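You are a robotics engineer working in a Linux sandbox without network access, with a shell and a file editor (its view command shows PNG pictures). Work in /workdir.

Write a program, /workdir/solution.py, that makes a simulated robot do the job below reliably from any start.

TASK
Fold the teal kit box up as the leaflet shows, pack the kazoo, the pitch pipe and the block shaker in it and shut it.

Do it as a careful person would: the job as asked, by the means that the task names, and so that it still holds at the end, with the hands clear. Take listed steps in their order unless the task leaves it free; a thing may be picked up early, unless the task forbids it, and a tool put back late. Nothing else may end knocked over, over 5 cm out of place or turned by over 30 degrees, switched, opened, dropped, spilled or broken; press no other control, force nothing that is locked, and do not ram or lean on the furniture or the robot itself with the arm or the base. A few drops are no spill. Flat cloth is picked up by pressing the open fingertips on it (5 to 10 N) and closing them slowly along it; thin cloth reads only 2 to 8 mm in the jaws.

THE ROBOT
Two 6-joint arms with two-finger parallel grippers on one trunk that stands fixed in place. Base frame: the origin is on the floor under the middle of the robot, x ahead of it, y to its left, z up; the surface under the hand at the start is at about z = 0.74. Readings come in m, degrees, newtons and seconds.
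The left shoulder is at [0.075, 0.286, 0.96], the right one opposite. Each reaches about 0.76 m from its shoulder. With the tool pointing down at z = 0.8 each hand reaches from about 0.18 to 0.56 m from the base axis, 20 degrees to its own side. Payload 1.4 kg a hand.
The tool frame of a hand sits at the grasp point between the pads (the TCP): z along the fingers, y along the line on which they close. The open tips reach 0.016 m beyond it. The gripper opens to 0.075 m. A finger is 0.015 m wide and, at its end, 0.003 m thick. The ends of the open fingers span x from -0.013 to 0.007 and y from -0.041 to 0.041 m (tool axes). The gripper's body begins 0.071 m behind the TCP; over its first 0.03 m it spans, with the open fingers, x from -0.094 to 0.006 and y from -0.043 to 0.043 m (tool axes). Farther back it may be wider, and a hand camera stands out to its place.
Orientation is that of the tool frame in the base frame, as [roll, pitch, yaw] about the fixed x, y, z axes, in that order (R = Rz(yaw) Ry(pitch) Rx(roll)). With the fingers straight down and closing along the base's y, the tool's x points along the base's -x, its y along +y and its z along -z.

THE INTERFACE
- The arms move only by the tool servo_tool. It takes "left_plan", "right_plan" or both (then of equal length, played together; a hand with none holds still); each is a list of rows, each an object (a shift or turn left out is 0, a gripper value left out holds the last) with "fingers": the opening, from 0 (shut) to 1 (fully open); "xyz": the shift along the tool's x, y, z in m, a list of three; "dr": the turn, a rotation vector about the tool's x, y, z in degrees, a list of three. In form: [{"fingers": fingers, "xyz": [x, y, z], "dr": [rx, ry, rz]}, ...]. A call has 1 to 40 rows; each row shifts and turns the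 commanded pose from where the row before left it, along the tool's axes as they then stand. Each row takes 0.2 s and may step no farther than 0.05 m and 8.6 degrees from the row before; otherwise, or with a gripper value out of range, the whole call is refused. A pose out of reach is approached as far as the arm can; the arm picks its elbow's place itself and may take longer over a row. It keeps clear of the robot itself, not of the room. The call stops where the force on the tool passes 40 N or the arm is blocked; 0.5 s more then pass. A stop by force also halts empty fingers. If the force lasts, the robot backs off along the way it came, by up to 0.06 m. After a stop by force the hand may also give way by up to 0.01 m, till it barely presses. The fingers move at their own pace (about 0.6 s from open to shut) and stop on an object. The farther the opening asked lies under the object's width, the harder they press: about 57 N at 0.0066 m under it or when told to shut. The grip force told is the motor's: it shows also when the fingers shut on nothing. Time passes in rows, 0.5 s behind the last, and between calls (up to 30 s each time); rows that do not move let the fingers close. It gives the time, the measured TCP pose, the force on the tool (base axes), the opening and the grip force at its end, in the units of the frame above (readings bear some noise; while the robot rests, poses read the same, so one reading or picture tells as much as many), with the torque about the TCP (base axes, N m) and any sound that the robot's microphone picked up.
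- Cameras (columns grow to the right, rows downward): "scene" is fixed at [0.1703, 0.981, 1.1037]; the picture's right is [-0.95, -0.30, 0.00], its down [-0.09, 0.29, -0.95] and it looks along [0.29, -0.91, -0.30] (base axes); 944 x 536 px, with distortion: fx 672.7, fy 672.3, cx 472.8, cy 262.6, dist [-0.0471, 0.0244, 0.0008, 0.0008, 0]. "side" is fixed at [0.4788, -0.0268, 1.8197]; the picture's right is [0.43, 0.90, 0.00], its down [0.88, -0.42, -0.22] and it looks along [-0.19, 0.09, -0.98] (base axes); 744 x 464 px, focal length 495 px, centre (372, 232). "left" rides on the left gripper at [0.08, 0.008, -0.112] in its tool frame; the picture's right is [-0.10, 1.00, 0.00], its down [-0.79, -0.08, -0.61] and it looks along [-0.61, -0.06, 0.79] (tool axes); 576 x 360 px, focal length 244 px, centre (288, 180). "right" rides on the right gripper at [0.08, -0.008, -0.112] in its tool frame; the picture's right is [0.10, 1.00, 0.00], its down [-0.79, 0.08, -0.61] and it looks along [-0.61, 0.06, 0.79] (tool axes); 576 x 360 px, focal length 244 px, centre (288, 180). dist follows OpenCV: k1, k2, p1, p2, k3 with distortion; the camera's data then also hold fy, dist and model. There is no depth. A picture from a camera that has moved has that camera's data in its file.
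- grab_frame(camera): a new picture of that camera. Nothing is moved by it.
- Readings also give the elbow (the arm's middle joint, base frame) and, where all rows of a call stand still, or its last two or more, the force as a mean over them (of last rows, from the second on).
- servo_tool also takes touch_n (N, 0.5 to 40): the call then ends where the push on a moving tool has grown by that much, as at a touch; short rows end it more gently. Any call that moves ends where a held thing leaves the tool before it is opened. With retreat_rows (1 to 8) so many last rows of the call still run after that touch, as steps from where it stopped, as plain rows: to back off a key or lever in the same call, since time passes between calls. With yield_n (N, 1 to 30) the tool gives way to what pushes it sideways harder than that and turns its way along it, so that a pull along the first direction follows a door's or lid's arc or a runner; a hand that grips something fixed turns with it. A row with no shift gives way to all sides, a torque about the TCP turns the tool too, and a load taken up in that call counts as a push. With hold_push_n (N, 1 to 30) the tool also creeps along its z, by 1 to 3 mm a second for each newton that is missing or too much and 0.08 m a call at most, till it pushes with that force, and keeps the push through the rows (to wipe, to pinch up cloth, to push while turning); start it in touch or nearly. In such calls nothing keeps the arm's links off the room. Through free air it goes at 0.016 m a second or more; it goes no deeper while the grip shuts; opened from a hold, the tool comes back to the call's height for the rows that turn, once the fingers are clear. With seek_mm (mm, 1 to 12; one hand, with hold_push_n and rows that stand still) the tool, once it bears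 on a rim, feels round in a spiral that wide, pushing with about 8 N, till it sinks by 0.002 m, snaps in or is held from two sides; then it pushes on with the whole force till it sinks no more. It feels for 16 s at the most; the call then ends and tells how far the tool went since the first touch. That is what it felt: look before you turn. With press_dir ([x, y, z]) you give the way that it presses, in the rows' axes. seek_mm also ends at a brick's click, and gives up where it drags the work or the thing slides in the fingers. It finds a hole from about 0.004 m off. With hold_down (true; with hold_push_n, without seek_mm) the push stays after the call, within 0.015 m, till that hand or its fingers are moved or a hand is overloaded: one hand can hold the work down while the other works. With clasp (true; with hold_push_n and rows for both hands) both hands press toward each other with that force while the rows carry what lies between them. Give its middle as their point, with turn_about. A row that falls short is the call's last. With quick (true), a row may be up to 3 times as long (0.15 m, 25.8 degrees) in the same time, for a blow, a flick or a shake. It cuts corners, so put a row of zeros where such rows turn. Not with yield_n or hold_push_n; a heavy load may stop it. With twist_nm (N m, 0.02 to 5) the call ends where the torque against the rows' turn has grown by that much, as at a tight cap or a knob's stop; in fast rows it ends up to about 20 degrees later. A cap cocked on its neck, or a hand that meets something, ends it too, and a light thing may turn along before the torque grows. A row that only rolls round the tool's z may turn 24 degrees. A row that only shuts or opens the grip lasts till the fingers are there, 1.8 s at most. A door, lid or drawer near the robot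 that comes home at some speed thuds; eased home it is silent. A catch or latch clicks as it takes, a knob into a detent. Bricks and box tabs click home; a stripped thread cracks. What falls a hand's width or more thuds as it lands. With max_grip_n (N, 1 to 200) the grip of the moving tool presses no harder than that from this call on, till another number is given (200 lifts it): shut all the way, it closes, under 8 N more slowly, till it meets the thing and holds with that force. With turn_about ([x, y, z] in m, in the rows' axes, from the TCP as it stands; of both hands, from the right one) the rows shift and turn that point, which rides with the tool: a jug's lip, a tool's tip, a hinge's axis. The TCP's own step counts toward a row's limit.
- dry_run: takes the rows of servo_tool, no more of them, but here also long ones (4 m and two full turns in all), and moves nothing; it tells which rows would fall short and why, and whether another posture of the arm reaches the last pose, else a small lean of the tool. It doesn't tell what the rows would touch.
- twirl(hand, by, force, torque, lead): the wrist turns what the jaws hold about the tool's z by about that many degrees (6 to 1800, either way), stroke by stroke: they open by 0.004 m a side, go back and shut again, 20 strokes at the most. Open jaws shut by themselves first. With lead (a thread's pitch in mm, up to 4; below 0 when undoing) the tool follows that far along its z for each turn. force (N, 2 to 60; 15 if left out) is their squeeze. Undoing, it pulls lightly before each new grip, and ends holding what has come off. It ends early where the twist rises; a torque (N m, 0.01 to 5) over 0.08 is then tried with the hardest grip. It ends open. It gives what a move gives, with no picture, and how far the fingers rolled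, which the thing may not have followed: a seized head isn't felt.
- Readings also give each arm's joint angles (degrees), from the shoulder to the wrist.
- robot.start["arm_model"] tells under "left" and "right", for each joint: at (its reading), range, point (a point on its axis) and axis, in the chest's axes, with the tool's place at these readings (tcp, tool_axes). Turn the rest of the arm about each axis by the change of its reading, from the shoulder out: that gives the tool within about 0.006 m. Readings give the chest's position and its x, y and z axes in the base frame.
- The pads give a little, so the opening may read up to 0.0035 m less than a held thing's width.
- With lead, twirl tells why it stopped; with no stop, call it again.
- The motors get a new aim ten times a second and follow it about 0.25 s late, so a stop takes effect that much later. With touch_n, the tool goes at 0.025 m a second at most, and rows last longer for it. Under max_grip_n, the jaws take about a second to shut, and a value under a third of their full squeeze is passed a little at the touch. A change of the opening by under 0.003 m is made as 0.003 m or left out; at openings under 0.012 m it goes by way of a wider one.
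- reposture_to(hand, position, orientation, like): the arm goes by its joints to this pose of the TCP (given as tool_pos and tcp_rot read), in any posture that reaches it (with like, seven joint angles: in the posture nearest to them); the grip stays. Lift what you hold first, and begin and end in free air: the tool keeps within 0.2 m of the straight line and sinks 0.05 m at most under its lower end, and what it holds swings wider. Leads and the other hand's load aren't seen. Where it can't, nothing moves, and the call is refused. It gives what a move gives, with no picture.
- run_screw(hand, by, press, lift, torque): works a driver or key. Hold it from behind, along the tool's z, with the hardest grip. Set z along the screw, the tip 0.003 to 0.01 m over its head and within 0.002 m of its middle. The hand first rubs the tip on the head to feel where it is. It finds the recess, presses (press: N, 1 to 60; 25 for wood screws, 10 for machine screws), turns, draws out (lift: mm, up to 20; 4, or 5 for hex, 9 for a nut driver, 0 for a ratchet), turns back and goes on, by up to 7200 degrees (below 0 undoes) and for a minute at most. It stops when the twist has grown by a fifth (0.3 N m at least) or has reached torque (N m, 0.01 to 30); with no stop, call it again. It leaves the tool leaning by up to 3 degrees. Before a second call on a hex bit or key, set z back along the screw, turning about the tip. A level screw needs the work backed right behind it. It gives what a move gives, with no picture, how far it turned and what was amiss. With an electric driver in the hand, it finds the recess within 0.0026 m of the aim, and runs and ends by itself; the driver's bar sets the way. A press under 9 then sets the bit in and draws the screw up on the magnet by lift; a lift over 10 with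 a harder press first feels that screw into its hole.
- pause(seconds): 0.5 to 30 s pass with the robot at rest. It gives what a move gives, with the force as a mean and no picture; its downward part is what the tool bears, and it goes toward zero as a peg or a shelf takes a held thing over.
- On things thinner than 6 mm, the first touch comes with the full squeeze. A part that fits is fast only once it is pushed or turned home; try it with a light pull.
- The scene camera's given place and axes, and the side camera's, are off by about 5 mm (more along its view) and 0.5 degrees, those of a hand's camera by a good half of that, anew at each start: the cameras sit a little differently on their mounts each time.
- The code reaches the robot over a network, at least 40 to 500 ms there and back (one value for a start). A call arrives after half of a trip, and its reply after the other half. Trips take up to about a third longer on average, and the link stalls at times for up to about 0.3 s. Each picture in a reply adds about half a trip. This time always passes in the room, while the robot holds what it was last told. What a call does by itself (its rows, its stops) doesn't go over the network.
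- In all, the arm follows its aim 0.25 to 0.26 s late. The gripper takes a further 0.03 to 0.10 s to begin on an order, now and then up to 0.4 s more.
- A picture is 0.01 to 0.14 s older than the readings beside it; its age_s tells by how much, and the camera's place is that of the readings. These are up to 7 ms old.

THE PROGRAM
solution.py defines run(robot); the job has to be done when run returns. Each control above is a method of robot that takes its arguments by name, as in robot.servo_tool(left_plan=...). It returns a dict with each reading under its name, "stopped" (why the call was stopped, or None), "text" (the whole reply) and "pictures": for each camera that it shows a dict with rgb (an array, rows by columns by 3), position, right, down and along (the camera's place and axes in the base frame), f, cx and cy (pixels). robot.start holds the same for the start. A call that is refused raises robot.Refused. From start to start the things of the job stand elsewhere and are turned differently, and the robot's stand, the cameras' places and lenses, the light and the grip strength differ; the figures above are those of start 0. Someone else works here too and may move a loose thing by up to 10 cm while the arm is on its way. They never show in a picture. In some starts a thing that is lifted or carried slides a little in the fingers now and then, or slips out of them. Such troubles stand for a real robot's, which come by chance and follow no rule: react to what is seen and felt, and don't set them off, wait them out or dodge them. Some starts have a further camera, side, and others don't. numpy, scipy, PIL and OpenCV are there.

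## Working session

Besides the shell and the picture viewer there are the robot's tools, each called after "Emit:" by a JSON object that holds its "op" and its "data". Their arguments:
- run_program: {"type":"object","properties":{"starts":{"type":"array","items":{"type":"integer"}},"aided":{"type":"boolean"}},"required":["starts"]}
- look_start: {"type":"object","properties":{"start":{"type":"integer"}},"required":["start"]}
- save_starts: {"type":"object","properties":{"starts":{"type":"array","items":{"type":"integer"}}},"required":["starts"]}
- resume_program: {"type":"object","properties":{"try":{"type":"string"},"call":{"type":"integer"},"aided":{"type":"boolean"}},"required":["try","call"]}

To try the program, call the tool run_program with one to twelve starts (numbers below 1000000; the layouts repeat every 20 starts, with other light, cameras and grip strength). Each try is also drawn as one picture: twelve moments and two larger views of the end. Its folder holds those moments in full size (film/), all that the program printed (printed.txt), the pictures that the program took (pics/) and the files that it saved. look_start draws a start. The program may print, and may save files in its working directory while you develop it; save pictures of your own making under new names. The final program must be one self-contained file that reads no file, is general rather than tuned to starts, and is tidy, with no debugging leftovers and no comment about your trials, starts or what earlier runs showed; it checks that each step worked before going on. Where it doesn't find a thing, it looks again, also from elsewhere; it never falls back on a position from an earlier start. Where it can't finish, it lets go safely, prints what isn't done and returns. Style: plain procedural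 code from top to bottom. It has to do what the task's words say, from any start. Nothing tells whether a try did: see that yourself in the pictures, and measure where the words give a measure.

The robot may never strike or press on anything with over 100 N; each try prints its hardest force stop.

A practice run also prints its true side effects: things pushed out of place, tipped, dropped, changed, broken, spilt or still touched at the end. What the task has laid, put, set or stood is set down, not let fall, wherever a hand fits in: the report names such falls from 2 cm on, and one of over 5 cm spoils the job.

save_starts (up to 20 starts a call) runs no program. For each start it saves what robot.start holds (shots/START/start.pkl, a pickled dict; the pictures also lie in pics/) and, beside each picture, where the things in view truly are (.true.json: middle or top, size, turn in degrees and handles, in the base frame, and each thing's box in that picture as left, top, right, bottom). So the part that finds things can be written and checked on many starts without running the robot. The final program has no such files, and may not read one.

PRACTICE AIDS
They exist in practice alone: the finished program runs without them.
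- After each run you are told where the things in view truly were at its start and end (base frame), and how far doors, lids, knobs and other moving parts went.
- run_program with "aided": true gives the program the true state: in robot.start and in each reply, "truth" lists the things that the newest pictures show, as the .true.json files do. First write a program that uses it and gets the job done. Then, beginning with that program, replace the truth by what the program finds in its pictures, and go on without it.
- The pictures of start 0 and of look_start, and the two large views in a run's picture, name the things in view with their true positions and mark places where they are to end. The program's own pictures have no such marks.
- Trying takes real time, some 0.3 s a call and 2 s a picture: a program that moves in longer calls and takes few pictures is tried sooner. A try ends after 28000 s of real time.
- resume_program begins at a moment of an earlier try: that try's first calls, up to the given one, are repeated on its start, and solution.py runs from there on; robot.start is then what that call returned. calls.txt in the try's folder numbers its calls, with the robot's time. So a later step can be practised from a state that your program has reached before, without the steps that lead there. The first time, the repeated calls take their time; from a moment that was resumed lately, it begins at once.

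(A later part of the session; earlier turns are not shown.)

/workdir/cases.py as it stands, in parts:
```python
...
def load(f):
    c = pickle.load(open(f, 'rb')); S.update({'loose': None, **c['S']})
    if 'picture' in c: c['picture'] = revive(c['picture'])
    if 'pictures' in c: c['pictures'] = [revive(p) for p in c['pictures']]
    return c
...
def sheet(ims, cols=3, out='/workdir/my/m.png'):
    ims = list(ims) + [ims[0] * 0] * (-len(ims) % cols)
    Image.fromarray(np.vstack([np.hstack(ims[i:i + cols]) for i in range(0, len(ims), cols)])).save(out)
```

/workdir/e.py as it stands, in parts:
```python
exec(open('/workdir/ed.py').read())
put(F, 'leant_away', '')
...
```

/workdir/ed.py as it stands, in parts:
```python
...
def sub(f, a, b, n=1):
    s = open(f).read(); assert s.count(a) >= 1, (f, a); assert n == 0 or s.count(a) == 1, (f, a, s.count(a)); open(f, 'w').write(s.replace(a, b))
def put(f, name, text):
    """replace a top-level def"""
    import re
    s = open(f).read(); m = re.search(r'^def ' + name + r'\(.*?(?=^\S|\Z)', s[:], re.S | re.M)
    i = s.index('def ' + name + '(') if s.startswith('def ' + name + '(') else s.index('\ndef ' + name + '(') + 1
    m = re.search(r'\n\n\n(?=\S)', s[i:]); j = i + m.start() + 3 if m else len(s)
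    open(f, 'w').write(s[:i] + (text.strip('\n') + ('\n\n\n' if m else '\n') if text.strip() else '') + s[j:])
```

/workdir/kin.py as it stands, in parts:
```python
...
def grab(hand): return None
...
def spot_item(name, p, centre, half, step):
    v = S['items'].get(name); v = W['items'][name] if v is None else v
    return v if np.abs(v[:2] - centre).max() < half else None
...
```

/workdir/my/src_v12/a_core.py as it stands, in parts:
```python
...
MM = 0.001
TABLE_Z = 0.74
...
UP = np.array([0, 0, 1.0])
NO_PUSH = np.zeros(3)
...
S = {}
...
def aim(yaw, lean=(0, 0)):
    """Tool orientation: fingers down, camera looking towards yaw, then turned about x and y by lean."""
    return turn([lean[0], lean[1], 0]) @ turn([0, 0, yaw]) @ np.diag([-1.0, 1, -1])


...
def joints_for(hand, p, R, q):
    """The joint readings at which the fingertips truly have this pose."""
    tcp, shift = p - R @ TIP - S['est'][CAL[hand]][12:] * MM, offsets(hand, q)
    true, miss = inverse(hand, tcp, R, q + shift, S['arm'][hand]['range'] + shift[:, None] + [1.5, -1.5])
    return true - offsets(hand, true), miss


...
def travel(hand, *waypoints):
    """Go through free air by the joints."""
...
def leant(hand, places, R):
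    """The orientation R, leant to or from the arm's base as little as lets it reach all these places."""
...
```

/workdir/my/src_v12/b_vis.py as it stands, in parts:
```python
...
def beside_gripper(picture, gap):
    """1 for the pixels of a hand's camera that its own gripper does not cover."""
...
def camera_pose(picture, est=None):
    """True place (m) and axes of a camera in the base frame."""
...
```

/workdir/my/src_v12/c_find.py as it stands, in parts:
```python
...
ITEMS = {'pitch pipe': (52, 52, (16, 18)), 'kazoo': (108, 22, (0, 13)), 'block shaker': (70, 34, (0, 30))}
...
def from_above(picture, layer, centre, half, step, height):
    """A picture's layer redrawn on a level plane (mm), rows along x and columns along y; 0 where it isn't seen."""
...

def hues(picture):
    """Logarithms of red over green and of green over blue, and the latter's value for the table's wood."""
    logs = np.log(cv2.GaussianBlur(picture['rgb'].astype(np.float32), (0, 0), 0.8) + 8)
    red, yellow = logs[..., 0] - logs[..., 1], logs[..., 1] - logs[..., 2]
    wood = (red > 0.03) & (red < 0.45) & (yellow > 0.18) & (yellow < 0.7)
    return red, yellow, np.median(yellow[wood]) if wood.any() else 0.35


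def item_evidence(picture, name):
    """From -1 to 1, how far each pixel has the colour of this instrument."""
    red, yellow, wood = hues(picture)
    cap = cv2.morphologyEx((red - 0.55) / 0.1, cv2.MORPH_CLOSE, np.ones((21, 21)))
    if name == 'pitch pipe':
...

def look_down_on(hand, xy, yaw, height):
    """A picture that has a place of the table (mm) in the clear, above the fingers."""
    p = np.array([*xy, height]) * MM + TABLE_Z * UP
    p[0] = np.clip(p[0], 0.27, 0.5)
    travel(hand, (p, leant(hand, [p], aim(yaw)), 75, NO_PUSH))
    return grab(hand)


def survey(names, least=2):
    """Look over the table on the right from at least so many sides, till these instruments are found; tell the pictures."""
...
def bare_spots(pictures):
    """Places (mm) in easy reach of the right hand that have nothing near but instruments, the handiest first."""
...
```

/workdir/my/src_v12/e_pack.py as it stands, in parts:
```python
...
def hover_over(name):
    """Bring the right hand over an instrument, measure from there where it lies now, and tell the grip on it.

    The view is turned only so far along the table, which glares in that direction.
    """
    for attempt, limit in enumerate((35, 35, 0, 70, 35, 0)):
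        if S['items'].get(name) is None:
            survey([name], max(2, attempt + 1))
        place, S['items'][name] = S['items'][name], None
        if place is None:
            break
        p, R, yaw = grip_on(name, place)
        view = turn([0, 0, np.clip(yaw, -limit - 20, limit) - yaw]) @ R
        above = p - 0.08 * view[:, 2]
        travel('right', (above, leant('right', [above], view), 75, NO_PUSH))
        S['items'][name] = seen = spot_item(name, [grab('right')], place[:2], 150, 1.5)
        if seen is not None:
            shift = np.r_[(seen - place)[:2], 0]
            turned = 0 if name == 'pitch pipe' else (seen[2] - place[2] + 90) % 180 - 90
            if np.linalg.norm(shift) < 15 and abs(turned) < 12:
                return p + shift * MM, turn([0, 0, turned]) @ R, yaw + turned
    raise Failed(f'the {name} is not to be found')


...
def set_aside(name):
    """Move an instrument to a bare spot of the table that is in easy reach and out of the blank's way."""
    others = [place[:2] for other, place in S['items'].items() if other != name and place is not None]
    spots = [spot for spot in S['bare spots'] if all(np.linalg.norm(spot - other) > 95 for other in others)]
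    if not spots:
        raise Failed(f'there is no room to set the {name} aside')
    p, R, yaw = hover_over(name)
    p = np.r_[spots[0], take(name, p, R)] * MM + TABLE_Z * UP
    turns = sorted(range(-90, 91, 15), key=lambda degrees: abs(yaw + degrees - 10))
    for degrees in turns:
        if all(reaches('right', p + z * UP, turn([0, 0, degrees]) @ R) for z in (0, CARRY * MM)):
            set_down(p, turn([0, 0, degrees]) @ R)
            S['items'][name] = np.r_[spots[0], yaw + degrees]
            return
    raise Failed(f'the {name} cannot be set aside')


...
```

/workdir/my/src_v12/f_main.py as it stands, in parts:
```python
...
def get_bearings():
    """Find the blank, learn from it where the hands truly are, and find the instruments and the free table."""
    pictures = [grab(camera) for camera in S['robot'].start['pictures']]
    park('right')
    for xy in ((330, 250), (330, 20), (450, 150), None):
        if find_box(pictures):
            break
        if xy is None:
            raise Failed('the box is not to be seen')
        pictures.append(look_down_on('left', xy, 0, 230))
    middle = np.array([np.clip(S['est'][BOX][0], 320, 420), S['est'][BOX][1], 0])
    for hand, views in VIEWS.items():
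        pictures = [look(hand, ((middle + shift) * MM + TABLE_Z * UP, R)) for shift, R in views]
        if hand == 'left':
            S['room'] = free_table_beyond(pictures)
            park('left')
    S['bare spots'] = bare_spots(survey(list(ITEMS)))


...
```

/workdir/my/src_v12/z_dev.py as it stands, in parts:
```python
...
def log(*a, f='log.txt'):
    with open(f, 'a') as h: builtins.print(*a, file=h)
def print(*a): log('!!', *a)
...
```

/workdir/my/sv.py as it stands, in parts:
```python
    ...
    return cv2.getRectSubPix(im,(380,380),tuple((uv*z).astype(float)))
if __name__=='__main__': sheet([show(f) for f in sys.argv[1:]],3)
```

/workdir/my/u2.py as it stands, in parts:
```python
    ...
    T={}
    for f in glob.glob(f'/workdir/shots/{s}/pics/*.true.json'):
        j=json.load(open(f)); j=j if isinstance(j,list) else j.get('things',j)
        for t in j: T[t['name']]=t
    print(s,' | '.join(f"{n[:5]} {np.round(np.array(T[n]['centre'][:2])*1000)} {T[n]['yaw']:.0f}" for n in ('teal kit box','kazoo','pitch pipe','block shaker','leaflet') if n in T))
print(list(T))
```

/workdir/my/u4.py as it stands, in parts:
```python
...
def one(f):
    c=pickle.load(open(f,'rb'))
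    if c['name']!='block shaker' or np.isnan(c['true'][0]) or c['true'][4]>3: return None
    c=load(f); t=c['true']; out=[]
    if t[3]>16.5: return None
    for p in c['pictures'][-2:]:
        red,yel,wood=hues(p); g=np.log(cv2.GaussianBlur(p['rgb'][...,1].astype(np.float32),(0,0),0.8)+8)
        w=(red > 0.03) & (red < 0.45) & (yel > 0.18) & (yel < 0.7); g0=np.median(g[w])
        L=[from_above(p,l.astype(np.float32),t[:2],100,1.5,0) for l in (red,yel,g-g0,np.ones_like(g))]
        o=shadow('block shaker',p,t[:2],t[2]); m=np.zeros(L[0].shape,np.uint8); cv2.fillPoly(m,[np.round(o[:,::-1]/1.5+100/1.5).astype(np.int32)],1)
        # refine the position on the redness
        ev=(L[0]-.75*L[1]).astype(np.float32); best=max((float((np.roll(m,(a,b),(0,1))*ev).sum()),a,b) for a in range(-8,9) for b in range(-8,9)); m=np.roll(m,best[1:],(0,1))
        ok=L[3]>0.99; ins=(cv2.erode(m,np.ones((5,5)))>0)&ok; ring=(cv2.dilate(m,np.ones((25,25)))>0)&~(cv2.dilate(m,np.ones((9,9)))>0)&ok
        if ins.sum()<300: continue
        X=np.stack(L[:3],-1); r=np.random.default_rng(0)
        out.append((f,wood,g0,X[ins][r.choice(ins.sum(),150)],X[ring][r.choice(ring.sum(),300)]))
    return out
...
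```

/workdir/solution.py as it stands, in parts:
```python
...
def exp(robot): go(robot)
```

View /workdir/my/m.png

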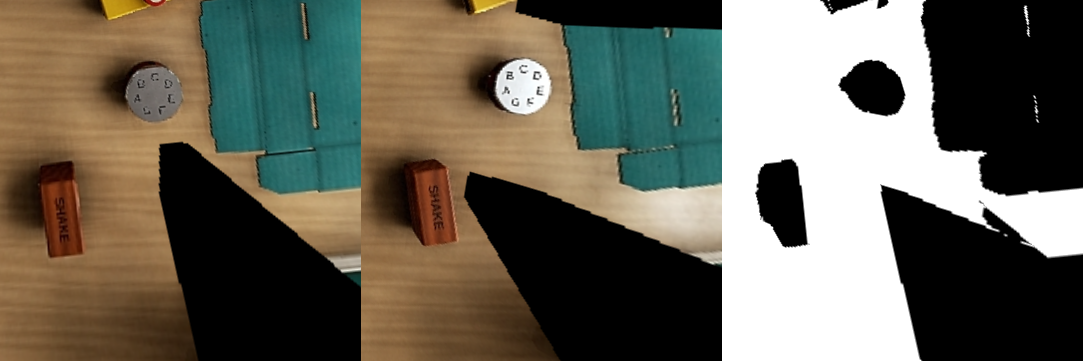

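```bash
cd /workdir && sed -i "s/if c\['name'\]!='block shaker' or/if len(c['S']['est'])!=33 or c['name']!='block shaker' or/" my/u4.py && time python3 my/u4.py; ls -d runs/*/c | cut -c6-8 | uniq -c | tr '\n' ' '
```

```text
153
      4 054       6 055       6 056       6 058       1 080       1 081       1 082       1 083       1 084       6 085       5 086       6 087       1 089       1 090       1 091       8 092       2 093       1 094       1 095       1 096       1 097      10 098      12 099      12 101       1 102       1 103      12 104 
real	0m4.130s
user	0m6.718s
sys	0m1.085s
```

View /workdir/my/m.png

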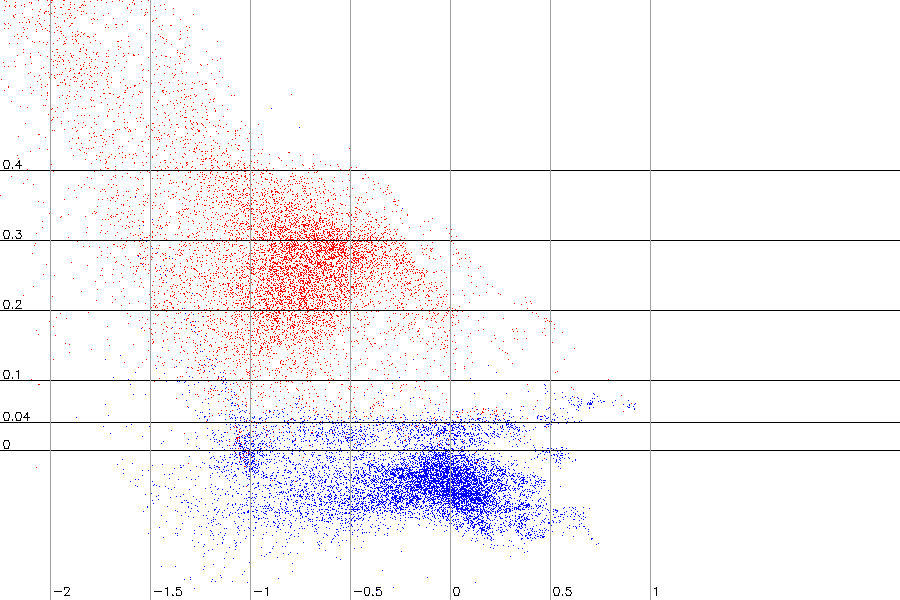

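```bash
cd /workdir && cp -r src my/src_v12b && sed -i "s/^fs=\[f for f in fs if not.*/fs=[f for f in fs if len(pickle.load(open(f,'rb'))['S']['est'])==33]/" spots.py && (time python3 spots.py '098*' '099*' '101*' '104*') 2>&1 | cut -c1-420
python3 - <<'E'
exec(open('/workdir/cases.py').read())
for d in sorted(glob.glob('/workdir/runs/10[14]*')):
    out=[]
    for f in sorted(glob.glob(d+'/c/spot_*'))[::4]:
        c=load(f); p=c['pictures'][0]; red,yel,_=hues(p); w=(red > 0.03) & (red < 0.45) & (yel > 0.18) & (yel < 0.7); out.append(np.median((red-.75*yel)[w]))
    print(d[-7:],np.round(out,2))
E
```

```text
pitch pipe 229 86 missed [('099_25_1051_119', 372), ('104_64_022_8', 372), ('101_37_758_123', 150), ('099_25_675_84', 150), ('099_25_753_92', 150), ('099_15_641_77', 150)]
  low  [('099_1_593_68', 1, 150, 0.3, 0.31), ('099_25_1044_118', 1, 150, 0.34, 0.33), ('099_24_535_71', 3, 372, 0.35, 0.42), ('099_29_022_8', 2, 372, 0.42, 0.61), ('099_15_674_82', 1, 150, 0.42, 0.39)]
  fp   [('099_11_559_64', 1, 130, 0.5, 0.36), ('099_1_581_63', 1, 130, 0.48, 0.34), ('099_24_523_66', 1, 130, 0.47, 0.35), ('099_29_511_62', 1, 130, 0.47, 0.33)]
kazoo 209 69 missed [('101_22_024_9', 372), ('101_43_028_9', 372), ('099_11_592_75', 150)]
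  low  [('099_39_585_80', 1, 150, 0.52, 0.51), ('104_71_618_72', 2, 372, 0.55, 0.47), ('101_25_029_9', 2, 372, 0.56, 0.46), ('104_71_624_73', 1, 150, 0.57, 0.49), ('099_25_031_12', 3, 372, 0.57, 0.48)]
  fp   [('101_22_024_9', 2, 372, 0.61, 0.41), ('101_43_028_9', 2, 372, 0.6, 0.47), ('101_30_609_75', 1, 130, 0.13, 0.13), ('104_77_579_73', 1, 130, 0.13, 0.13)]
  yaw close [3. 3. 4. 4. 5. 7.] far [4. 4. 5. 5. 6. 8.]
block shaker 164 118 missed [('104_67_028_10', 372), ('099_7_030_13', 372), ('099_39_609_88', 150)]
  low  [('099_7_028_10', 2, 372, 0.13, 0.15), ('104_67_614_92', 2, 372, 0.22, 0.3), ('101_22_024_10', 2, 372, 0.23, 0.44), ('104_67_641_101', 2, 372, 0.24, 0.33), ('104_67_587_83', 2, 372, 0.24, 0.34)]
  fp   [('104_67_531_66', 1, 130, 0.3, 0.32), ('104_67_571_78', 1, 130, 0.27, 0.3), ('104_71_661_84', 1, 130, 0.27, 0.29), ('104_67_550_72', 1, 130, 0.26, 0.29)]
  yaw close [5. 6. 6. 6. 7. 9.] far [4. 4. 5. 6. 6. 6.]

real	5m13.137s
user	10m9.294s
sys	0m3.917s
start20 [-0.06 -0.05 -0.05 -0.05 -0.05]
start22 [-0.09 -0.09 -0.09 -0.08 -0.09 -0.09 -0.09]
start25 [-0.07 -0.07 -0.07 -0.07 -0.07 -0.07]
start28 [-0.03 -0.03 -0.03 -0.03 -0.03 -0.03]
start30 [-0.08 -0.08 -0.08 -0.08 -0.07]
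start32 [-0.1  -0.1  -0.09 -0.09 -0.09 -0.08]
start36 [-0.03 -0.02 -0.02 -0.03 -0.02 -0.03]
start37 [-0.09 -0.1  -0.1  -0.09 -0.09 -0.1  -0.1  -0.1  -0.1  -0.1  -0.1  -0.1  -0.09 -0.1  -0.09]
start38 [-0.05 -0.06 -0.05 -0.06 -0.06]
start41 [-0.11 -0.08 -0.09 -0.08 -0.08 -0.08]
start43 [-0.05 -0.05 -0.05 -0.05 -0.05]
start55 [-0.05 -0.04 -0.05 -0.05 -0.04 -0.04]
start60 [-0.07 -0.07 -0.06 -0.06 -0.06]
start61 [-0.04 -0.08 -0.08 -0.08 -0.08]
start63 [-0.04 -0.04 -0.04 -0.03 -0.03]
start64 [-0.06 -0.06 -0.06 -0.06 -0.06 -0.06]
start66 [-0.05 -0.05 -0.05 -0.05 -0.03 -0.05]
start67 [0.   0.02 0.02 0.02 0.02 0.   0.02 0.   0.02 0.02]
start69 [-0.05 -0.05 -0.05 -0.05 -0.05 -0.05]
start71 [-0.01 -0.01 -0.01 -0.01 -0.01 -0.01]
start73 [-0.01 -0.   -0.01 -0.   -0.  ]
start74 [-0.03 -0.04 -0.04 -0.04 -0.04]
start77 [-0.06 -0.06 -0.06 -0.06 -0.06]
start79 [-0.09 -0.11 -0.11 -0.11 -0.11]
```

```bash
cd /workdir && python3 - <<'E'
import glob,re,numpy as np
for f in sorted(glob.glob('/workdir/runs/09[89]*/log.txt')+glob.glob('/workdir/runs/10*/log.txt')):
    for l in open(f):
        m=re.search(r'spot (\w+) n(\d) \[(.*?)\] true \[(.*?)\]',l)
        if m:
            a=np.array(m[3].split(),float); t=np.array(m[4].split(),float)
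            if np.linalg.norm(a[:2]-t[:2])>35: print(f[14:26],l.strip())
E
sed -n '/^def beside_gripper/,/^def camera_pose/p' src/b_vis.py; sed -n '/^def camera_pose/,/^def camera_in_box/p' src/b_vis.py
```

```text
098_start11/ 536 spot pitch n1 [264.5 120.3   0. ] true [ 479. -306.  161.    9.    0.]
098_start15/ 568 spot pitch n1 [257.5 114.2   0. ] true [ 243. -270.  179.    9.    0.]
098_start15/ 606 spot pitch n1 [257.2 115.7   0. ] true [ 241. -270.    0.    9.    0.]
098_start17/ 587 spot pitch n1 [264.6 116.6   0. ] true [ 359. -216.   47.    9.    0.]
098_start18/ 548 spot pitch n1 [259.5 138.3   0. ] true [ 460. -216.   15.    9.    0.]
098_start4/l 563 spot pitch n1 [260.8 132.2   0. ] true [ 558. -140.   61.    9.    0.]
099_start1/l 581 spot pitch n1 [260.  119.1   0. ] true [ 320. -317.   89.    9.    0.]
099_start11/ 559 spot pitch n1 [262.6 118.7   0. ] true [ 479. -306.  161.    9.    0.]
099_start15/ 626 spot pitch n1 [257.6 119.2   0. ] true [ 243. -270.  179.    9.    0.]
099_start24/ 523 spot pitch n1 [258.  125.8   0. ] true [ 558. -140.   61.    9.    0.]
099_start25/ 608 spot pitch n1 [262.  122.2   0. ] true [ 234. -122.  150.    9.    0.]
099_start25/ 881 spot pitch n1 [264.1 132.5   0. ] true [ 234. -122.  150.    9.    0.]
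099_start25/ 1010 spot pitch n1 [263.9 141.2   0. ] true [ 234. -122.  150.    9.    0.]
099_start25/ 1051 spot pitch n3 [147.5 -33.5   0. ] true [ 234. -122.  150.    9.    0.]
099_start29/ 511 spot pitch n1 [261.6 115.2   0. ] true [ 529. -315.    5.    9.    0.]
099_start7/l 539 spot pitch n1 [257.7 106.9   0. ] true [ 553. -202.  152.    9.    0.]
104_start67/ 28 spot block n2 [ 872.  -108.5   21. ] true [551. -72.  29.  15.   0.]
def beside_gripper(picture, gap):
    """1 for the pixels of a hand's camera that its own gripper does not cover."""
    half = gap / 2
    finger = np.array([(7, half, 16), (7, half + 3, 16), (-13, half, 16), (7, half + 23, -47),
                       (7, half + 25, -70), (-60, half, -60)])
    body = np.array([(x, y, z) for x in (-60, 7) for y in (-46, 46) for z in (-64, -90)])
    covered = np.zeros(picture['rgb'].shape[:2], np.uint8)
    for part in (finger, finger * [1, -1, 1], body):
        corners = project(picture, *camera_on_hand(picture, S['est']), part * MM)
        cv2.fillConvexPoly(covered, cv2.convexHull(corners.astype(np.int32)), 1)
    return 1 - cv2.dilate(covered, np.ones((13, 13), np.uint8)).astype(np.float32)


def prepared(picture, hand=None):
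    """A picture with its colour layers; a hand's also with the joint readings and the camera's nominal mount."""
    picture = dict(picture, hand=hand, usable=np.ones(picture['rgb'].shape[:2], np.float32))
    if hand:
        p, R = read_pose(hand)
        picture.update(q=read_joints(hand), gap=gap_of(hand),
                       mount=(R.T @ (picture['position'] - p), R.T @ camera_axes(picture)))
        picture['usable'] = beside_gripper(picture, picture['gap'])
    r, g, b = cv2.GaussianBlur(picture['rgb'].astype(np.float32), (0, 0), 0.7).transpose(2, 0, 1)
    share = 2 * (np.minimum(g, b) - r) / (g + b + 30)
    picture.update(level=(g + b) / 2 - r, share=share, green=g,
                   teal=np.clip((share - 0.17) / 0.12, -1, 1) * np.clip(np.maximum(r, g) / 20, 0, 1) * picture['usable'])
    return picture


def grab(camera):
    return prepared(S['robot'].grab_frame(camera=camera)['pictures'][camera], camera if camera in HANDS else None)


def camera_on_hand(picture, est):
    cal = est[CAL[picture['hand']]]
    return picture['mount'][0] + cal[6:9] * MM, turn(cal[9:12]) @ picture['mount'][1]


def camera_pose(picture, est=None):
def camera_pose(picture, est=None):
    """True place (m) and axes of a camera in the base frame."""
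    if not picture['hand']:
        return np.array(picture['position']), camera_axes(picture)
    est = S['est'] if est is None else est
    p, R = true_forward(picture['hand'], picture['q'], est)[:2]
    shift, axes = camera_on_hand(picture, est)
    return p + R @ shift, R @ axes


def camera_in_box(picture, est=None):
```

```bash
cd /workdir && cat > my/u5.py <<'E'
exec(open('/workdir/cases.py').read())
import json
c=load(sorted(glob.glob('/workdir/runs/104_start60/c/spot_0*'))[0]); P0=c['pictures'][0]
st,_=pickle.load(open('/workdir/runs/104_start60/st_0.pkl','rb')); S.update(st)
def clears_trunk(*a): return True
C,H,ST=np.array([480,-200]),350,10
G=C-H+ST*np.moveaxis(np.indices((2*H//ST+1,)*2),0,-1)
def cover(xy,yaw,h=200,lean=0,er=7):
    p=np.array([*xy,h])*MM+TABLE_Z*UP; p[0]=np.clip(p[0],.27,.5); R=leant('right',[p],aim(yaw,(0,-lean)))
    q=joints_for('right',p,R,P0['q'])[0]; pic=dict(P0,q=q); m=from_above(pic,1,C,H,ST,15)>0.99
    m&=np.linalg.norm(G-camera_pose(pic)[0][:2]/MM,axis=2)<400
    return cv2.erode(m.astype(np.uint8),cv2.getStructuringElement(cv2.MORPH_ELLIPSE,(er,er)))
pts=[];boxes=[]
for s in range(20):
    T={}
    for f in glob.glob(f'/workdir/shots/{s}/pics/*.true.json'):
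        j=json.load(open(f)); j=j if isinstance(j,list) else j.get('things',j)
        for t in j: T[t['name']]=t
    pts.append([np.array(T[n]['centre'][:2])*1000 for n in ITEMS]); boxes.append(np.array(T['teal kit box']['centre'][:2])*1000)
def draw(m):
    im=cv2.resize(np.repeat(np.clip(m*70,0,255).astype(np.uint8)[...,None],3,2),None,fx=4,fy=4,interpolation=cv2.INTER_NEAREST)
    for p in np.concatenate(pts): cv2.circle(im,tuple(int(v) for v in ((p-C+H)/ST*4+2)[::-1]),2,(255,0,0),-1)
    return im
def val(m,p): i=np.round((p-C+H)/ST).astype(int); return m[i[0],i[1]]
if __name__=='__main__':
    V=(((-60, 0), 0), ((0, -30), 75), ((70, 0), 10), ((0, 40), -55), ((-70, 130), 45), ((-70, -130), -20))
    M=[cover(np.add((397,-287),s),y) for s,y in V]
    for b,ps in zip(boxes,pts):
        a=(b[0]+20,min(b[1]-330,-170)); m=[cover(np.add(a,s),y) for s,y in V]; print([''.join(str(val(k,p)) for k in m) for p in ps],end=' ')
    sheet([draw(m*3) for m in M]+[draw(sum(M[:2])),draw(sum(M))],4)
E
python3 my/u5.py
```

```text
['010000', '000001', '011111'] ['111111', '100000', '111010'] ['000100', '111111', '011101'] ['000100', '010000', '011111'] ['000100', '010100', '101111'] ['100000', '111010', '000100'] ['111100', '100000', '001110'] ['111010', '111111', '000100'] ['110101', '000000', '101011'] ['001101', '010000', '100000'] ['111011', '111111', '100010'] ['111010', '110101', '001101'] ['010111', '110101', '001101'] ['101010', '110101', '000001'] ['011001', '110100', '110000'] ['000100', '111110', '100000'] ['010000', '110001', '111010'] ['110111', '001100', '101010'] ['110100', '100101', '100010'] ['110110', '010100', '011111'] 
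```

View /workdir/my/m.png

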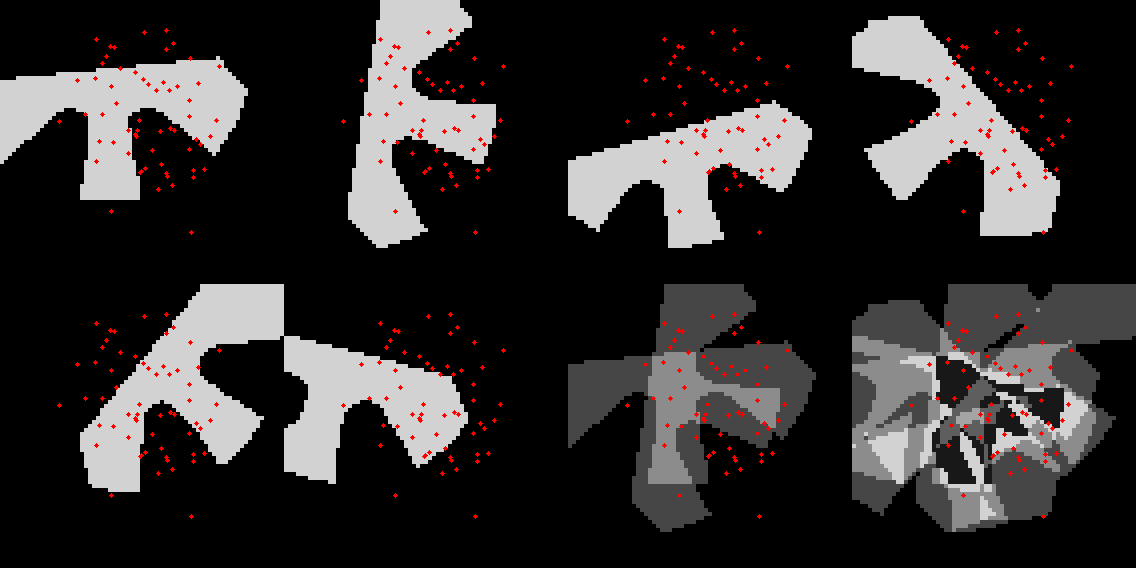

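```bash
cd /workdir && cat > my/u6.py <<'E'
exec(open('/workdir/my/u5.py').read().split("if __name__")[0])
W=sum(np.exp(-np.linalg.norm(G-p,axis=2)**2/2/45**2) for p in np.concatenate(pts)); W*=(G[...,0]>=195)&(np.linalg.norm(G-[60,-300],axis=2)<700); W/=W.sum()
out=[]
for gap in (75,0):
    P0['gap']=gap; P0['usable']=beside_gripper(P0,gap); cand={}
    for x,y,yaw,h in product((270,310,350,400,450,500),(-420,-340,-260,-180,-100,-20),(-60,-30,0,30),(200,250)):
        try: cand[x,y,yaw,h]=cover((x,y),yaw,h)
        except Failed: pass
    for hh in (200,250):
        n=np.zeros(W.shape); ch=[]
        for k in range(6):
            b=max((v for v in cand if v[3]==hh and v not in ch),key=lambda v:(cand[v]*W*0.15**n).sum()); n=n+cand[b]; ch.append(b); print(gap,b,round((W*(n>0)).sum(),3),round((W*(n>1)).sum(),3))
            if k==1: out.append(draw(n))
        out.append(draw(n*.6))
sheet(out,4)
E
time python3 my/u6.py
```

```text
75 (400, -100, -60, 200) 0.557 0.0
75 (350, -260, 30, 200) 0.86 0.227
75 (400, -100, -30, 200) 0.946 0.539
75 (270, -260, 0, 200) 0.968 0.772
75 (500, -180, 30, 200) 0.989 0.87
75 (350, -420, 30, 200) 0.995 0.925
75 (400, -100, -60, 250) 0.637 0.0
75 (350, -260, 30, 250) 0.879 0.341
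75 (400, -100, -30, 250) 0.946 0.609
75 (270, -100, -30, 250) 0.971 0.799
75 (500, -180, -60, 250) 0.993 0.879
75 (270, -180, 30, 250) 0.997 0.934
0 (310, -180, -60, 200) 0.626 0.0
0 (350, -260, 30, 200) 0.914 0.161
0 (400, -180, -60, 200) 0.968 0.612
0 (350, -180, 0, 200) 0.984 0.831
0 (350, -20, -60, 200) 0.994 0.916
0 (450, -260, -60, 200) 0.999 0.968
0 (310, -180, -60, 250) 0.662 0.0
0 (310, -260, 30, 250) 0.937 0.196
0 (400, -180, -60, 250) 0.971 0.663
0 (310, -180, 0, 250) 0.988 0.876
0 (270, -100, -60, 250) 0.991 0.937
0 (450, -260, -60, 250) 0.999 0.967
real	0m14.896s
user	0m15.048s
sys	0m0.048s
```

View /workdir/my/m.png

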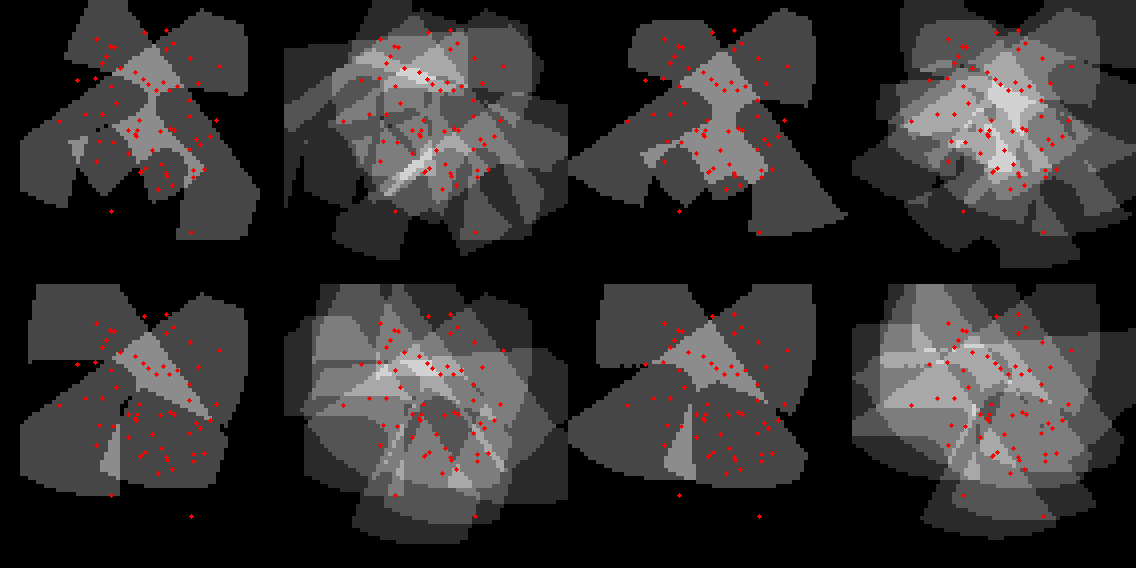

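```bash
cd /workdir && cat ed.py && python3 - <<'E'
exec(open('/workdir/ed.py').read())
put(C,'hues','''def hues(picture):
    """Logarithms of red over green and of green over blue, and the latter's value for the table's wood.

    The wood also tells the camera's colour cast, which is taken out of the red.
    """
    logs = np.log(cv2.GaussianBlur(picture['rgb'].astype(np.float32), (0, 0), 0.8) + 8)
    red, yellow = logs[..., 0] - logs[..., 1], logs[..., 1] - logs[..., 2]
    wood = (red > 0.03) & (red < 0.45) & (yellow > 0.18) & (yellow < 0.7)
    if not wood.any():
        return red, yellow, 0.35
    return red - np.median((red - 0.75 * yellow)[wood]) - 0.055, yellow, np.median(yellow[wood])
''')
put(C,'look_down_on','''def look_down_on(hand, x, y, yaw):
    """A picture of the table round a place (mm), with the fingers shut so that they hide little of it."""
    p = np.array([x, y, 220]) * MM + TABLE_Z * UP
    travel(hand, (p, leant(hand, [p], aim(yaw)), 0, NO_PUSH))
    return grab(hand)
''')
put(C,'survey','''def survey(names, least=3):
    """Look over the table on the right from at least so many places, till these instruments are found; tell the pictures."""
    pictures = []
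    for view in ((330, -260, 30), (310, -180, -60), (400, -180, -60), (330, -160, 0), (280, -340, 10), (480, -220, 30)):
        pictures.append(look_down_on('right', *view))
        if len(pictures) >= least:
            S['items'].update({name: spot_item(name, pictures, (510, -190), 312, 3) for name in names})
            if all(S['items'][name] is not None for name in names):
                break
    return pictures
''')
sub(P,"max(2, attempt + 1)","max(3, attempt + 1)")
sub(P,"for spot in S['bare spots'] if","for spot in bare_spots(survey([])) if")
sub(M,"S['bare spots'] = bare_spots(survey(list(ITEMS)))","survey(list(ITEMS))")
sub(M,"look_down_on('left', xy, 0, 230)","look_down_on('left', *xy, 0)")
E
grep -n "look_down_on\|bare spots" src/*.py kin.py; cat kin.py | head -60
```

```text
A, B, C, F, P, M, Z = ['/workdir/src/' + x for x in ('a_core.py', 'b_vis.py', 'c_find.py', 'd_fold.py', 'e_pack.py', 'f_main.py', 'z_dev.py')]
def sub(f, a, b, n=1):
    s = open(f).read(); assert s.count(a) >= 1, (f, a); assert n == 0 or s.count(a) == 1, (f, a, s.count(a)); open(f, 'w').write(s.replace(a, b))
def put(f, name, text):
    """replace a top-level def"""
    import re
    s = open(f).read(); m = re.search(r'^def ' + name + r'\(.*?(?=^\S|\Z)', s[:], re.S | re.M)
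    i = s.index('def ' + name + '(') if s.startswith('def ' + name + '(') else s.index('\ndef ' + name + '(') + 1
    m = re.search(r'\n\n\n(?=\S)', s[i:]); j = i + m.start() + 3 if m else len(s)
    open(f, 'w').write(s[:i] + (text.strip('\n') + ('\n\n\n' if m else '\n') if text.strip() else '') + s[j:])
src/c_find.py:154:def look_down_on(hand, x, y, yaw):
src/c_find.py:165:        pictures.append(look_down_on('right', *view))
src/f_main.py:19:        pictures.append(look_down_on('left', *xy, 0))
# kinematic dry run of the whole job on the 20 layouts with perfect sensing
import pickle, sys, glob, json, traceback, numpy as np
exec(''.join(open(f).read() for f in sorted(glob.glob('/workdir/src/[a-y]*.py'))))
def things(k):
    T = {}
    for f in glob.glob(f'/workdir/shots/{k}/pics/*.true.json'):
        d = json.load(open(f))
        for t in (d if isinstance(d, list) else d['things']): T[t['name']] = t
    return T
W = {}
class Kin:
    class Refused(Exception): pass
    def __init__(s, k): s.start = pickle.load(open(f'/workdir/shots/{k}/start.pkl', 'rb')); s.r = dict(s.start, stopped=None, text='', time=0); s.calls = 0
    def dry_run(s, **k): W['dry'] = W.get('dry', 0) + 1; return {'text': ''}
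    def pause(s, seconds): s.r['time'] += seconds; s.calls += 1; return s.r
    def servo_tool(s, max_grip_n=None, **plans):
        s.calls += 1; r = dict(s.r)
        for key, rows in plans.items():
            h = key[:-5]; p = np.array(r[h + '_tool_pos']); R = Rotation.from_euler('xyz', r[h + '_tcp_rot'], degrees=True).as_matrix()
            for row in rows:
                if np.linalg.norm(row.get('xyz', 0)) > 0.05 or np.linalg.norm(row.get('dr', 0)) > 8.6: raise s.Refused(str(row))
                p = p + R @ row.get('xyz', [0, 0, 0]); R = R @ turn(row.get('dr', [0, 0, 0]))
                if 'fingers' in row: r[h + '_finger_gap'] = row['fingers'] * 0.075
            r[h + '_tool_pos'] = p; r[h + '_tcp_rot'] = Rotation.from_matrix(R).as_euler('xyz', degrees=True); r[h + '_joint angles'] = np.insert(S['hand'][h]['q'], 2, 0)
            W['minr'] = min(W.get('minr', 9), p[0])
        r['time'] += 0.2 * len(rows) + 0.9; s.r = r; return r
FRICTION_LAG = FRICTION_LAG * 0; STIFFNESS = STIFFNESS * 100
def grab(hand): return None
def learn_mount(p): return True
def prepared(p, h=None): return p
def find_box(p): return True
def fit_box(p, creases=()):
    S['est'][BOX] = W['box']; S['angles'].update({c: W['a'].get(c, 0) for c in creases}); return True
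def free_table_beyond(p):
    o, A = box_frame(); return (o / MM + RIM @ A.T)[:, 0].max() + W['gap']
def bare_table(p, c, half, step): return np.ones((2 * half // step + 1,) * 2, np.float32)
def spot_item(name, p, centre, half, step):
    v = S['items'].get(name); v = W['items'][name] if v is None else v
    return v if np.abs(v[:2] - centre).max() < half else None
def after(name, fn):
    f = globals()[name]
    def g(*a): r = f(*a); fn(*a); return r
    globals()[name] = g
def bump(c): W['a'][c] = {0: 30, 30: 76 if c != 'lid flap' else 65}.get(W['a'].get(c, 0), 92)
after('pinch', lambda n, *a: bump(n))
after('sweep_ear', lambda n, p: W['a'].update({n: 92 if W['a'].get(n) else 80}))
after('slide_once', lambda g, s: (W.update(box=g.copy()), W['ev'].append(f'slide{g[:2].round()}')))
after('roll_inner_wall', lambda: S.update(clicks=2))
after('tuck_flap_in', lambda z: W['a'].update({'back wall': 88, 'lid': 92}))
def camera_in_box(p): return 0, 0
def best_cover(p, a, b, cr, c): return {k: W['a'].get(k, 0) for k in cr}
after('set_aside', lambda n: W['items'].update({n: S['items'][n]}) or W['ev'].append(f"aside {n[:4]}{S['items'][n].round()}"))
after('hover_over', lambda n: W.update(w=ITEMS[n][1]))
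def close_on(hand, n):
    if n == 25: W['a']['back wall'] = 40
    g = W['w'] if n == 18 else 2.5; send({hand: [{'fingers': g / 75}]}); return g
_tipped = tipped
def tipped(h, w):
    Q = _tipped(h, w); a = turn_of(Q)[1]
    if abs(a) > 1: W['ev'].append(f'tip{a:.0f}')
```

```bash
cd /workdir && sed -n '/== 11/,$p' runs/104_start71/log.txt | cut -c1-200; grep -E "tuck_flap|press_lid" runs/104_start71/trace.txt | cut -c1-230 | head -70
```

```text
[681 1772s real 1867] == 11 pack | nS89 FW89 nFE90 WT81 IW98 fS90 BW38 fFE90 nBE91 fBE88 nW92 fW89 LF50 | box [376.  43.  -4.]
   resume 11 at 682
  685 fit l ok 118/162 d[-0.  3.  0.]  box [376.  45.  -3.] err [0. 2. 1.]
  688 fit r ok 98/159 d[ 3. -4.  1.]  box [376.  47.  -4.] err [ 0.  4. -0.]
  719 fit r ok 95/148 d[ -3. -21.   0.]  box [379.  68.  -4.] err [3. 1. 0.]
  719 LID open 113 true 46.2 LF44
  721 fit r ok 82/108 d[ 2. -2.  1.]  box [378.  69.  -4.] err [ 2.  2. -0.]
  750 fit r ok 98/142 d[ -2. -16.   0.]  box [379.  85.  -3.] err [3. 2. 1.]
  750 LID open 113 true 45.8 LF43
  752 fit r ok 80/109 d[ 1. -0.  0.]  box [378.  85.  -4.] err [2. 2. 0.]
  781 fit r ok 84/138 d[ -2. -20.   0.]  box [379. 105.  -3.] err [3. 3. 0.]
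  781 LID open 113 true 44.0 LF42
  783 fit r ok 91/108 d[ 2. -1.  0.]  box [378. 105.  -3.] err [ 2.  3. -0.]
  812 fit r ok 60/144 d[-4. -7. -0.]  box [378. 112.  -2.] err [  2. -11.  -0.]
  812 LID open 113 true 44.0 LF43
!! Trying to shut the lid: the lid does not stay shut.
[812 2183s real 2317] FAILED | nS89 FW89 nFE90 WT81 IW98 fS89 BW84 fFE90 nBE89 fBE90 L52 nW91 fW89 LF43 | box [376. 123.  -2.] | l [-72.6 304.6 241.6] g0.0 | r [  -1.1 -141.   151.1] g74.8
  822 fit r ok 89/134 d[  0. -16.   0.]  box [376. 128.  -2.] err [ 0.  5. -0.]
  822 LID open 113 true 77.3 LF43
  824 fit r ok 98/116 d[0. 2. 0.]  box [377. 126.  -2.] err [ 1.  3. -0.]
  853 fit r ok 99/148 d[ 1. -3.  0.]  box [379. 129.  -3.] err [ 3.  5. -1.]
  856 fit l ok 191/196 d[7. 5. 1.] L100/92(n0) box [372. 125.  -3.] err [-4.  1. -1.]
  857 LID open -8 true 0.5 LF87
  866 fit r ok 95/140 d[-4. -4.  0.]  box [377. 128.  -3.] err [ 1.  4. -1.]
  869 fit l ok 223/227 d[5. 4. 1.] L90/92(n76) box [373. 125.  -3.] err [-3.  1. -1.]
  870 LID open 2 true 0.5 LF87
[870 2362s real 2466] == 12 shut | nS89 FW89 nFE90 WT81 IW98 fS89 BW87 fFE90 nBE89 fBE89 L92 nW91 fW89 LF87 | box [376. 124.  -2.]
   resume 12 at 871
!! The box is folded, packed and shut.
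700 1834s tuck_flap_in:1609<shut:1658 |  | B [375.  41.  -4.] | r[ -2.8 -58.1 150.9] g0.0/46 F[-3. -2. -2.] 
701 1835s settle:325<tuck_flap_in:1610 |  | B [375.  41.  -4.] | r[  0.8 -55.9 152.3] g0.0/46 F[-2. -2. -1.] 
702 1839s tuck_flap_in:1611<shut:1658 | L69 | B [375.  41.  -4.] | r[  2.3 -86.1  95.2] g0.0/46 F[0. 1. 1.] 
703 1842s tuck_flap_in:1612<shut:1658 | BW86 nBE89 fBE89 L79 LF73 | B [375.  48.  -4.] | l[-2.4 57.9 55. ] g72.2/1 F[-1.  3. -2.] | r[ -0.5 -71.8  76.4] g0.0/46 F[-2. -5.  2.] 
704 1844s tuck_flap_in:1614<shut:1658 | L81 LF79 | B [375.  49.  -4.] | r[ -0.7 -71.   67.9] g0.0/46 F[ 0. -8. 10.] 
705 1847s insist:278<tuck_flap_in:1615 |  | B [376.  52.  -3.] | l[-2.1 60.2 52.8] g71.7/0 F[-4.  6.  5.] 
706 1852s tuck_flap_in:1616<shut:1658 | BW90 nBE90 fBE90 L78 LF50 | B [376.  51.  -3.] | r[   1.7 -126.8  111.5] g0.0/46 F[-1.  0. -2.] 
707 1854s press_lid:1594<tuck_flap_in:1617 |  | B [376.  51.  -3.] | r[  1.4 -72.6 110.9] g14.0/0 F[-5. -5. -0.] 
708 1859s insist:278<press_lid:1595 | L84 | B [376.  51.  -3.] | r[  1.7 -69.8  59.4] g14.0/0 F[-0. -0.  1.] 
709 1860s insist:278<press_lid:1595 | L86 LF38 | B [376.  51.  -3.] | r[  1.5 -70.3  54.2] g14.0/0 F[-0.  1.  4.] 
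710 1869s tuck_flap_in:1618<shut:1658 |  | B [376.  51.  -3.] 
713 1873s insist:278<tuck_flap_in:1624 |  | B [376.  51.  -3.] | l[-1.2 54.6 52.2] g74.9/0 F[-1. -1.  4.] 
717 1889s tuck_flap_in:1627<shut:1658 |  | B [376.  51.  -3.] 
732 1931s tuck_flap_in:1609<shut:1658 |  | B [375.  67.  -4.] | r[ -0.7 -57.3 153.7] g0.0/44 F[-2. -1. -0.] 
733 1935s tuck_flap_in:1611<shut:1658 | L74 LF46 | B [375.  67.  -4.] | r[  1.1 -85.9  93.1] g0.0/43 F[-2. -0.  0.] 
734 1938s tuck_flap_in:1612<shut:1658 | L77 LF84 | B [376.  69.  -4.] | l[-1.2 56.5 52.6] g72.2/1 F[ 0.  2. -3.] | r[ -0.9 -72.   76.5] g0.0/43 F[-2. -5.  2.] 
735 1941s tuck_flap_in:1614<shut:1658 | L82 fW89 LF76 | B [376.  70.  -4.] | r[ -1.6 -70.2  71.2] g0.0/44 F[-0. -7.  8.] 
736 1943s insist:278<tuck_flap_in:1615 |  | B [376.  73.  -4.] | l[-1.7 59.2 52.4] g71.7/0 F[-2.  6.  5.] 
737 1948s tuck_flap_in:1616<shut:1658 | BW90 nBE90 fBE90 L78 LF50 | B [376.  73.  -4.] | r[   2.1 -127.8  109.3] g0.0/43 F[-1.  0. -1.] 
738 1950s press_lid:1594<tuck_flap_in:1617 |  | B [376.  73.  -4.] | r[  0.4 -73.3 109.6] g14.0/0 F[-5. -5. -0.] 
739 1955s insist:278<press_lid:1595 | L85 LF47 | B [376.  73.  -3.] | r[  0.2 -70.   57.6] g14.0/0 F[-1. -1.  2.] 
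740 1956s insist:278<press_lid:1595 | L86 LF36 | B [376.  73.  -3.] | r[  0.1 -71.4  53.7] g14.0/0 F[-1. -1.  3.] 
741 1965s tuck_flap_in:1618<shut:1658 |  | B [376.  73.  -3.] 
744 1969s insist:278<tuck_flap_in:1624 | BW90 L79 | B [376.  73.  -3.] | l[-0.9 55.4 52. ] g75.0/0 F[-1.  0.  3.] 
748 1985s tuck_flap_in:1627<shut:1658 |  | B [376.  73.  -3.] 
763 2028s tuck_flap_in:1609<shut:1658 |  | B [376.  81.  -3.] | r[  0.1 -55.1 151.9] g0.0/46 F[-4. -3. -1.] 
764 2032s tuck_flap_in:1611<shut:1658 | L75 LF45 | B [376.  81.  -3.] | r[  1.8 -85.9  92.4] g0.0/46 F[ 0. -0.  2.] 
765 2035s tuck_flap_in:1612<shut:1658 | BW86 L81 LF66 | B [375.  86.  -3.] | l[-1.4 57.4 53.3] g72.2/1 F[ 1.  2. -1.] | r[ -1.2 -70.3  75.9] g0.0/46 F[-2. -5.  2.] 
766 2037s tuck_flap_in:1614<shut:1658 | BW87 L89 LF41 | B [375.  87.  -4.] | r[ -2.2 -72.4  55.8] g0.0/46 F[-1. -5.  4.] 
767 2039s insist:278<tuck_flap_in:1615 | LF37 | B [376.  88.  -3.] | l[-2.1 56.9 43.5] g72.1/0 F[-5.  3.  0.] 
768 2045s tuck_flap_in:1616<shut:1658 | BW89 L86 LF38 | B [376.  87.  -3.] | r[   1.8 -127.1  107.8] g0.0/46 F[-0.  1. -2.] 
769 2047s press_lid:1594<tuck_flap_in:1617 |  | B [376.  87.  -3.] | r[  0.4 -73.1 109.7] g14.0/0 F[-6. -5. -1.] 
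770 2052s insist:278<press_lid:1595 | L87 LF37 | B [376.  87.  -3.] | r[  0.3 -69.9  54.6] g14.0/0 F[ 2. -0.  4.] 
771 2053s insist:278<press_lid:1595 | L88 LF26 | B [376.  87.  -3.] | r[  0.6 -70.7  51.7] g14.0/0 F[2. 1. 5.] 
772 2062s tuck_flap_in:1618<shut:1658 | BW90 | B [376.  87.  -3.] 
775 2065s insist:278<tuck_flap_in:1624 | L84 | B [376.  87.  -3.] | l[-2.6 55.  45.4] g75.0/0 F[-2.  1.  1.] 
779 2081s tuck_flap_in:1627<shut:1658 |  | B [376.  87.  -3.] 
794 2123s tuck_flap_in:1609<shut:1658 |  | B [375.  99.  -3.] | r[  0.8 -57.6 151.1] g0.0/44 F[-4. -3. -1.] 
795 2127s tuck_flap_in:1611<shut:1658 | BW85 L76 LF45 | B [375.  99.  -3.] | r[  1.1 -86.8  91.6] g0.0/44 F[-1.  0.  0.] 
796 2130s tuck_flap_in:1612<shut:1658 | L79 LF78 | B [376. 104.  -3.] | l[-2.7 56.3 54.4] g72.2/1 F[-2.  1. -1.] | r[ -0.9 -73.4  75.2] g0.0/44 F[-2. -6.  1.] 
797 2133s tuck_flap_in:1614<shut:1658 | BW86 L81 LF79 | B [376. 104.  -3.] | r[ -1.2 -71.9  69.6] g0.0/44 F[-1. -7.  8.] 
798 2135s insist:278<tuck_flap_in:1615 |  | B [377. 109.  -3.] | l[-1.8 59.8 52.7] g71.7/0 F[-3.  6.  5.] 
799 2141s tuck_flap_in:1616<shut:1658 | BW90 nBE90 fBE90 L78 LF50 | B [377. 109.  -3.] | r[   0.  -127.7  107. ] g0.0/45 F[-1.  0. -2.] 
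800 2143s press_lid:1594<tuck_flap_in:1617 |  | B [377. 109.  -3.] | r[ -1.1 -72.9 110.2] g14.0/0 F[-6. -6. -2.] 
801 2148s insist:278<press_lid:1595 | L86 LF38 | B [377. 109.  -3.] | r[ -0.8 -69.8  54.4] g13.9/0 F[-1. -1.  3.] 
802 2149s insist:278<press_lid:1595 | L87 LF25 | B [377. 109.  -3.] | r[ -0.6 -70.2  51.5] g14.0/0 F[-2. -1.  5.] 
803 2158s tuck_flap_in:1618<shut:1658 |  | B [377. 109.  -3.] 
806 2161s insist:278<tuck_flap_in:1624 |  | B [377. 109.  -3.] | l[-1.7 55.2 51.8] g75.0/0 F[-1. -0.  4.] 
810 2177s tuck_flap_in:1627<shut:1658 | fS89 | B [377. 109.  -3.] 
835 2236s tuck_flap_in:1609<shut:1658 |  | B [376. 121.  -3.] | r[ -0.4 -56.8 150.1] g0.0/46 F[-5. -5. -0.] 
836 2240s tuck_flap_in:1611<shut:1658 | L74 LF48 | B [376. 121.  -3.] | r[ -0.2 -85.9  94.2] g0.0/46 F[-0. -0.  2.] 
837 2243s tuck_flap_in:1612<shut:1658 | BW85 L76 LF84 | B [376. 125.  -3.] | l[-1.5 56.2 53. ] g72.1/1 F[ 1.  2. -1.] | r[ -2.3 -71.4  77.1] g0.0/46 F[-2. -5.  1.] 
838 2245s tuck_flap_in:1614<shut:1658 | BW86 L84 LF92 | B [376. 125.  -3.] | r[ -3.6 -71.4  52.3] g0.0/46 F[ 0. -3.  2.] 
839 2248s insist:278<tuck_flap_in:1615 | L86 LF90 | B [376. 127.  -3.] | l[-1.8 55.6 46.8] g72.0/0 F[-3.  3.  2.] 
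840 2253s tuck_flap_in:1616<shut:1658 |  | B [376. 125.  -2.] | r[  -0.8 -128.8  107.4] g0.0/46 F[-2. -1. -2.] 
841 2255s press_lid:1594<tuck_flap_in:1617 |  | B [376. 124.  -2.] | r[ -1.3 -74.4 110.2] g14.0/0 F[-6. -6. -1.] 
842 2260s insist:278<press_lid:1595 | L88 | B [376. 124.  -2.] | r[ -1.1 -71.6  60.2] g14.0/0 F[-2. -1.  2.] 
843 2261s insist:278<press_lid:1595 | BW87 L92 LF87 | B [376. 124.  -2.] | r[ -1.8 -74.   46.6] g14.0/0 F[2. 1. 2.] 
844 2270s tuck_flap_in:1618<shut:1658 |  | B [376. 124.  -2.] 
847 2274s insist:278<tuck_flap_in:1624 |  | B [376. 124.  -2.] | l[-3.  55.2 45.2] g75.0/0 F[-2. -0.  1.] 
851 2289s tuck_flap_in:1627<shut:1658 |  | B [376. 124.  -2.] 
859 2319s press_lid:1594<shut:1662 |  | B [376. 124.  -2.] | r[ -1.1 -72.7 109.4] g14.0/0 F[-6. -5. -1.] 
860 2324s insist:278<press_lid:1595 |  | B [376. 124.  -2.] | r[ -0.8 -71.1  49. ] g14.0/0 F[ 0. -0.  1.] 
861 2326s insist:278<press_lid:1595 |  | B [376. 124.  -2.] | r[ -1.4 -72.3  45.7] g13.9/0 F[-1. -1.  9.] 
```

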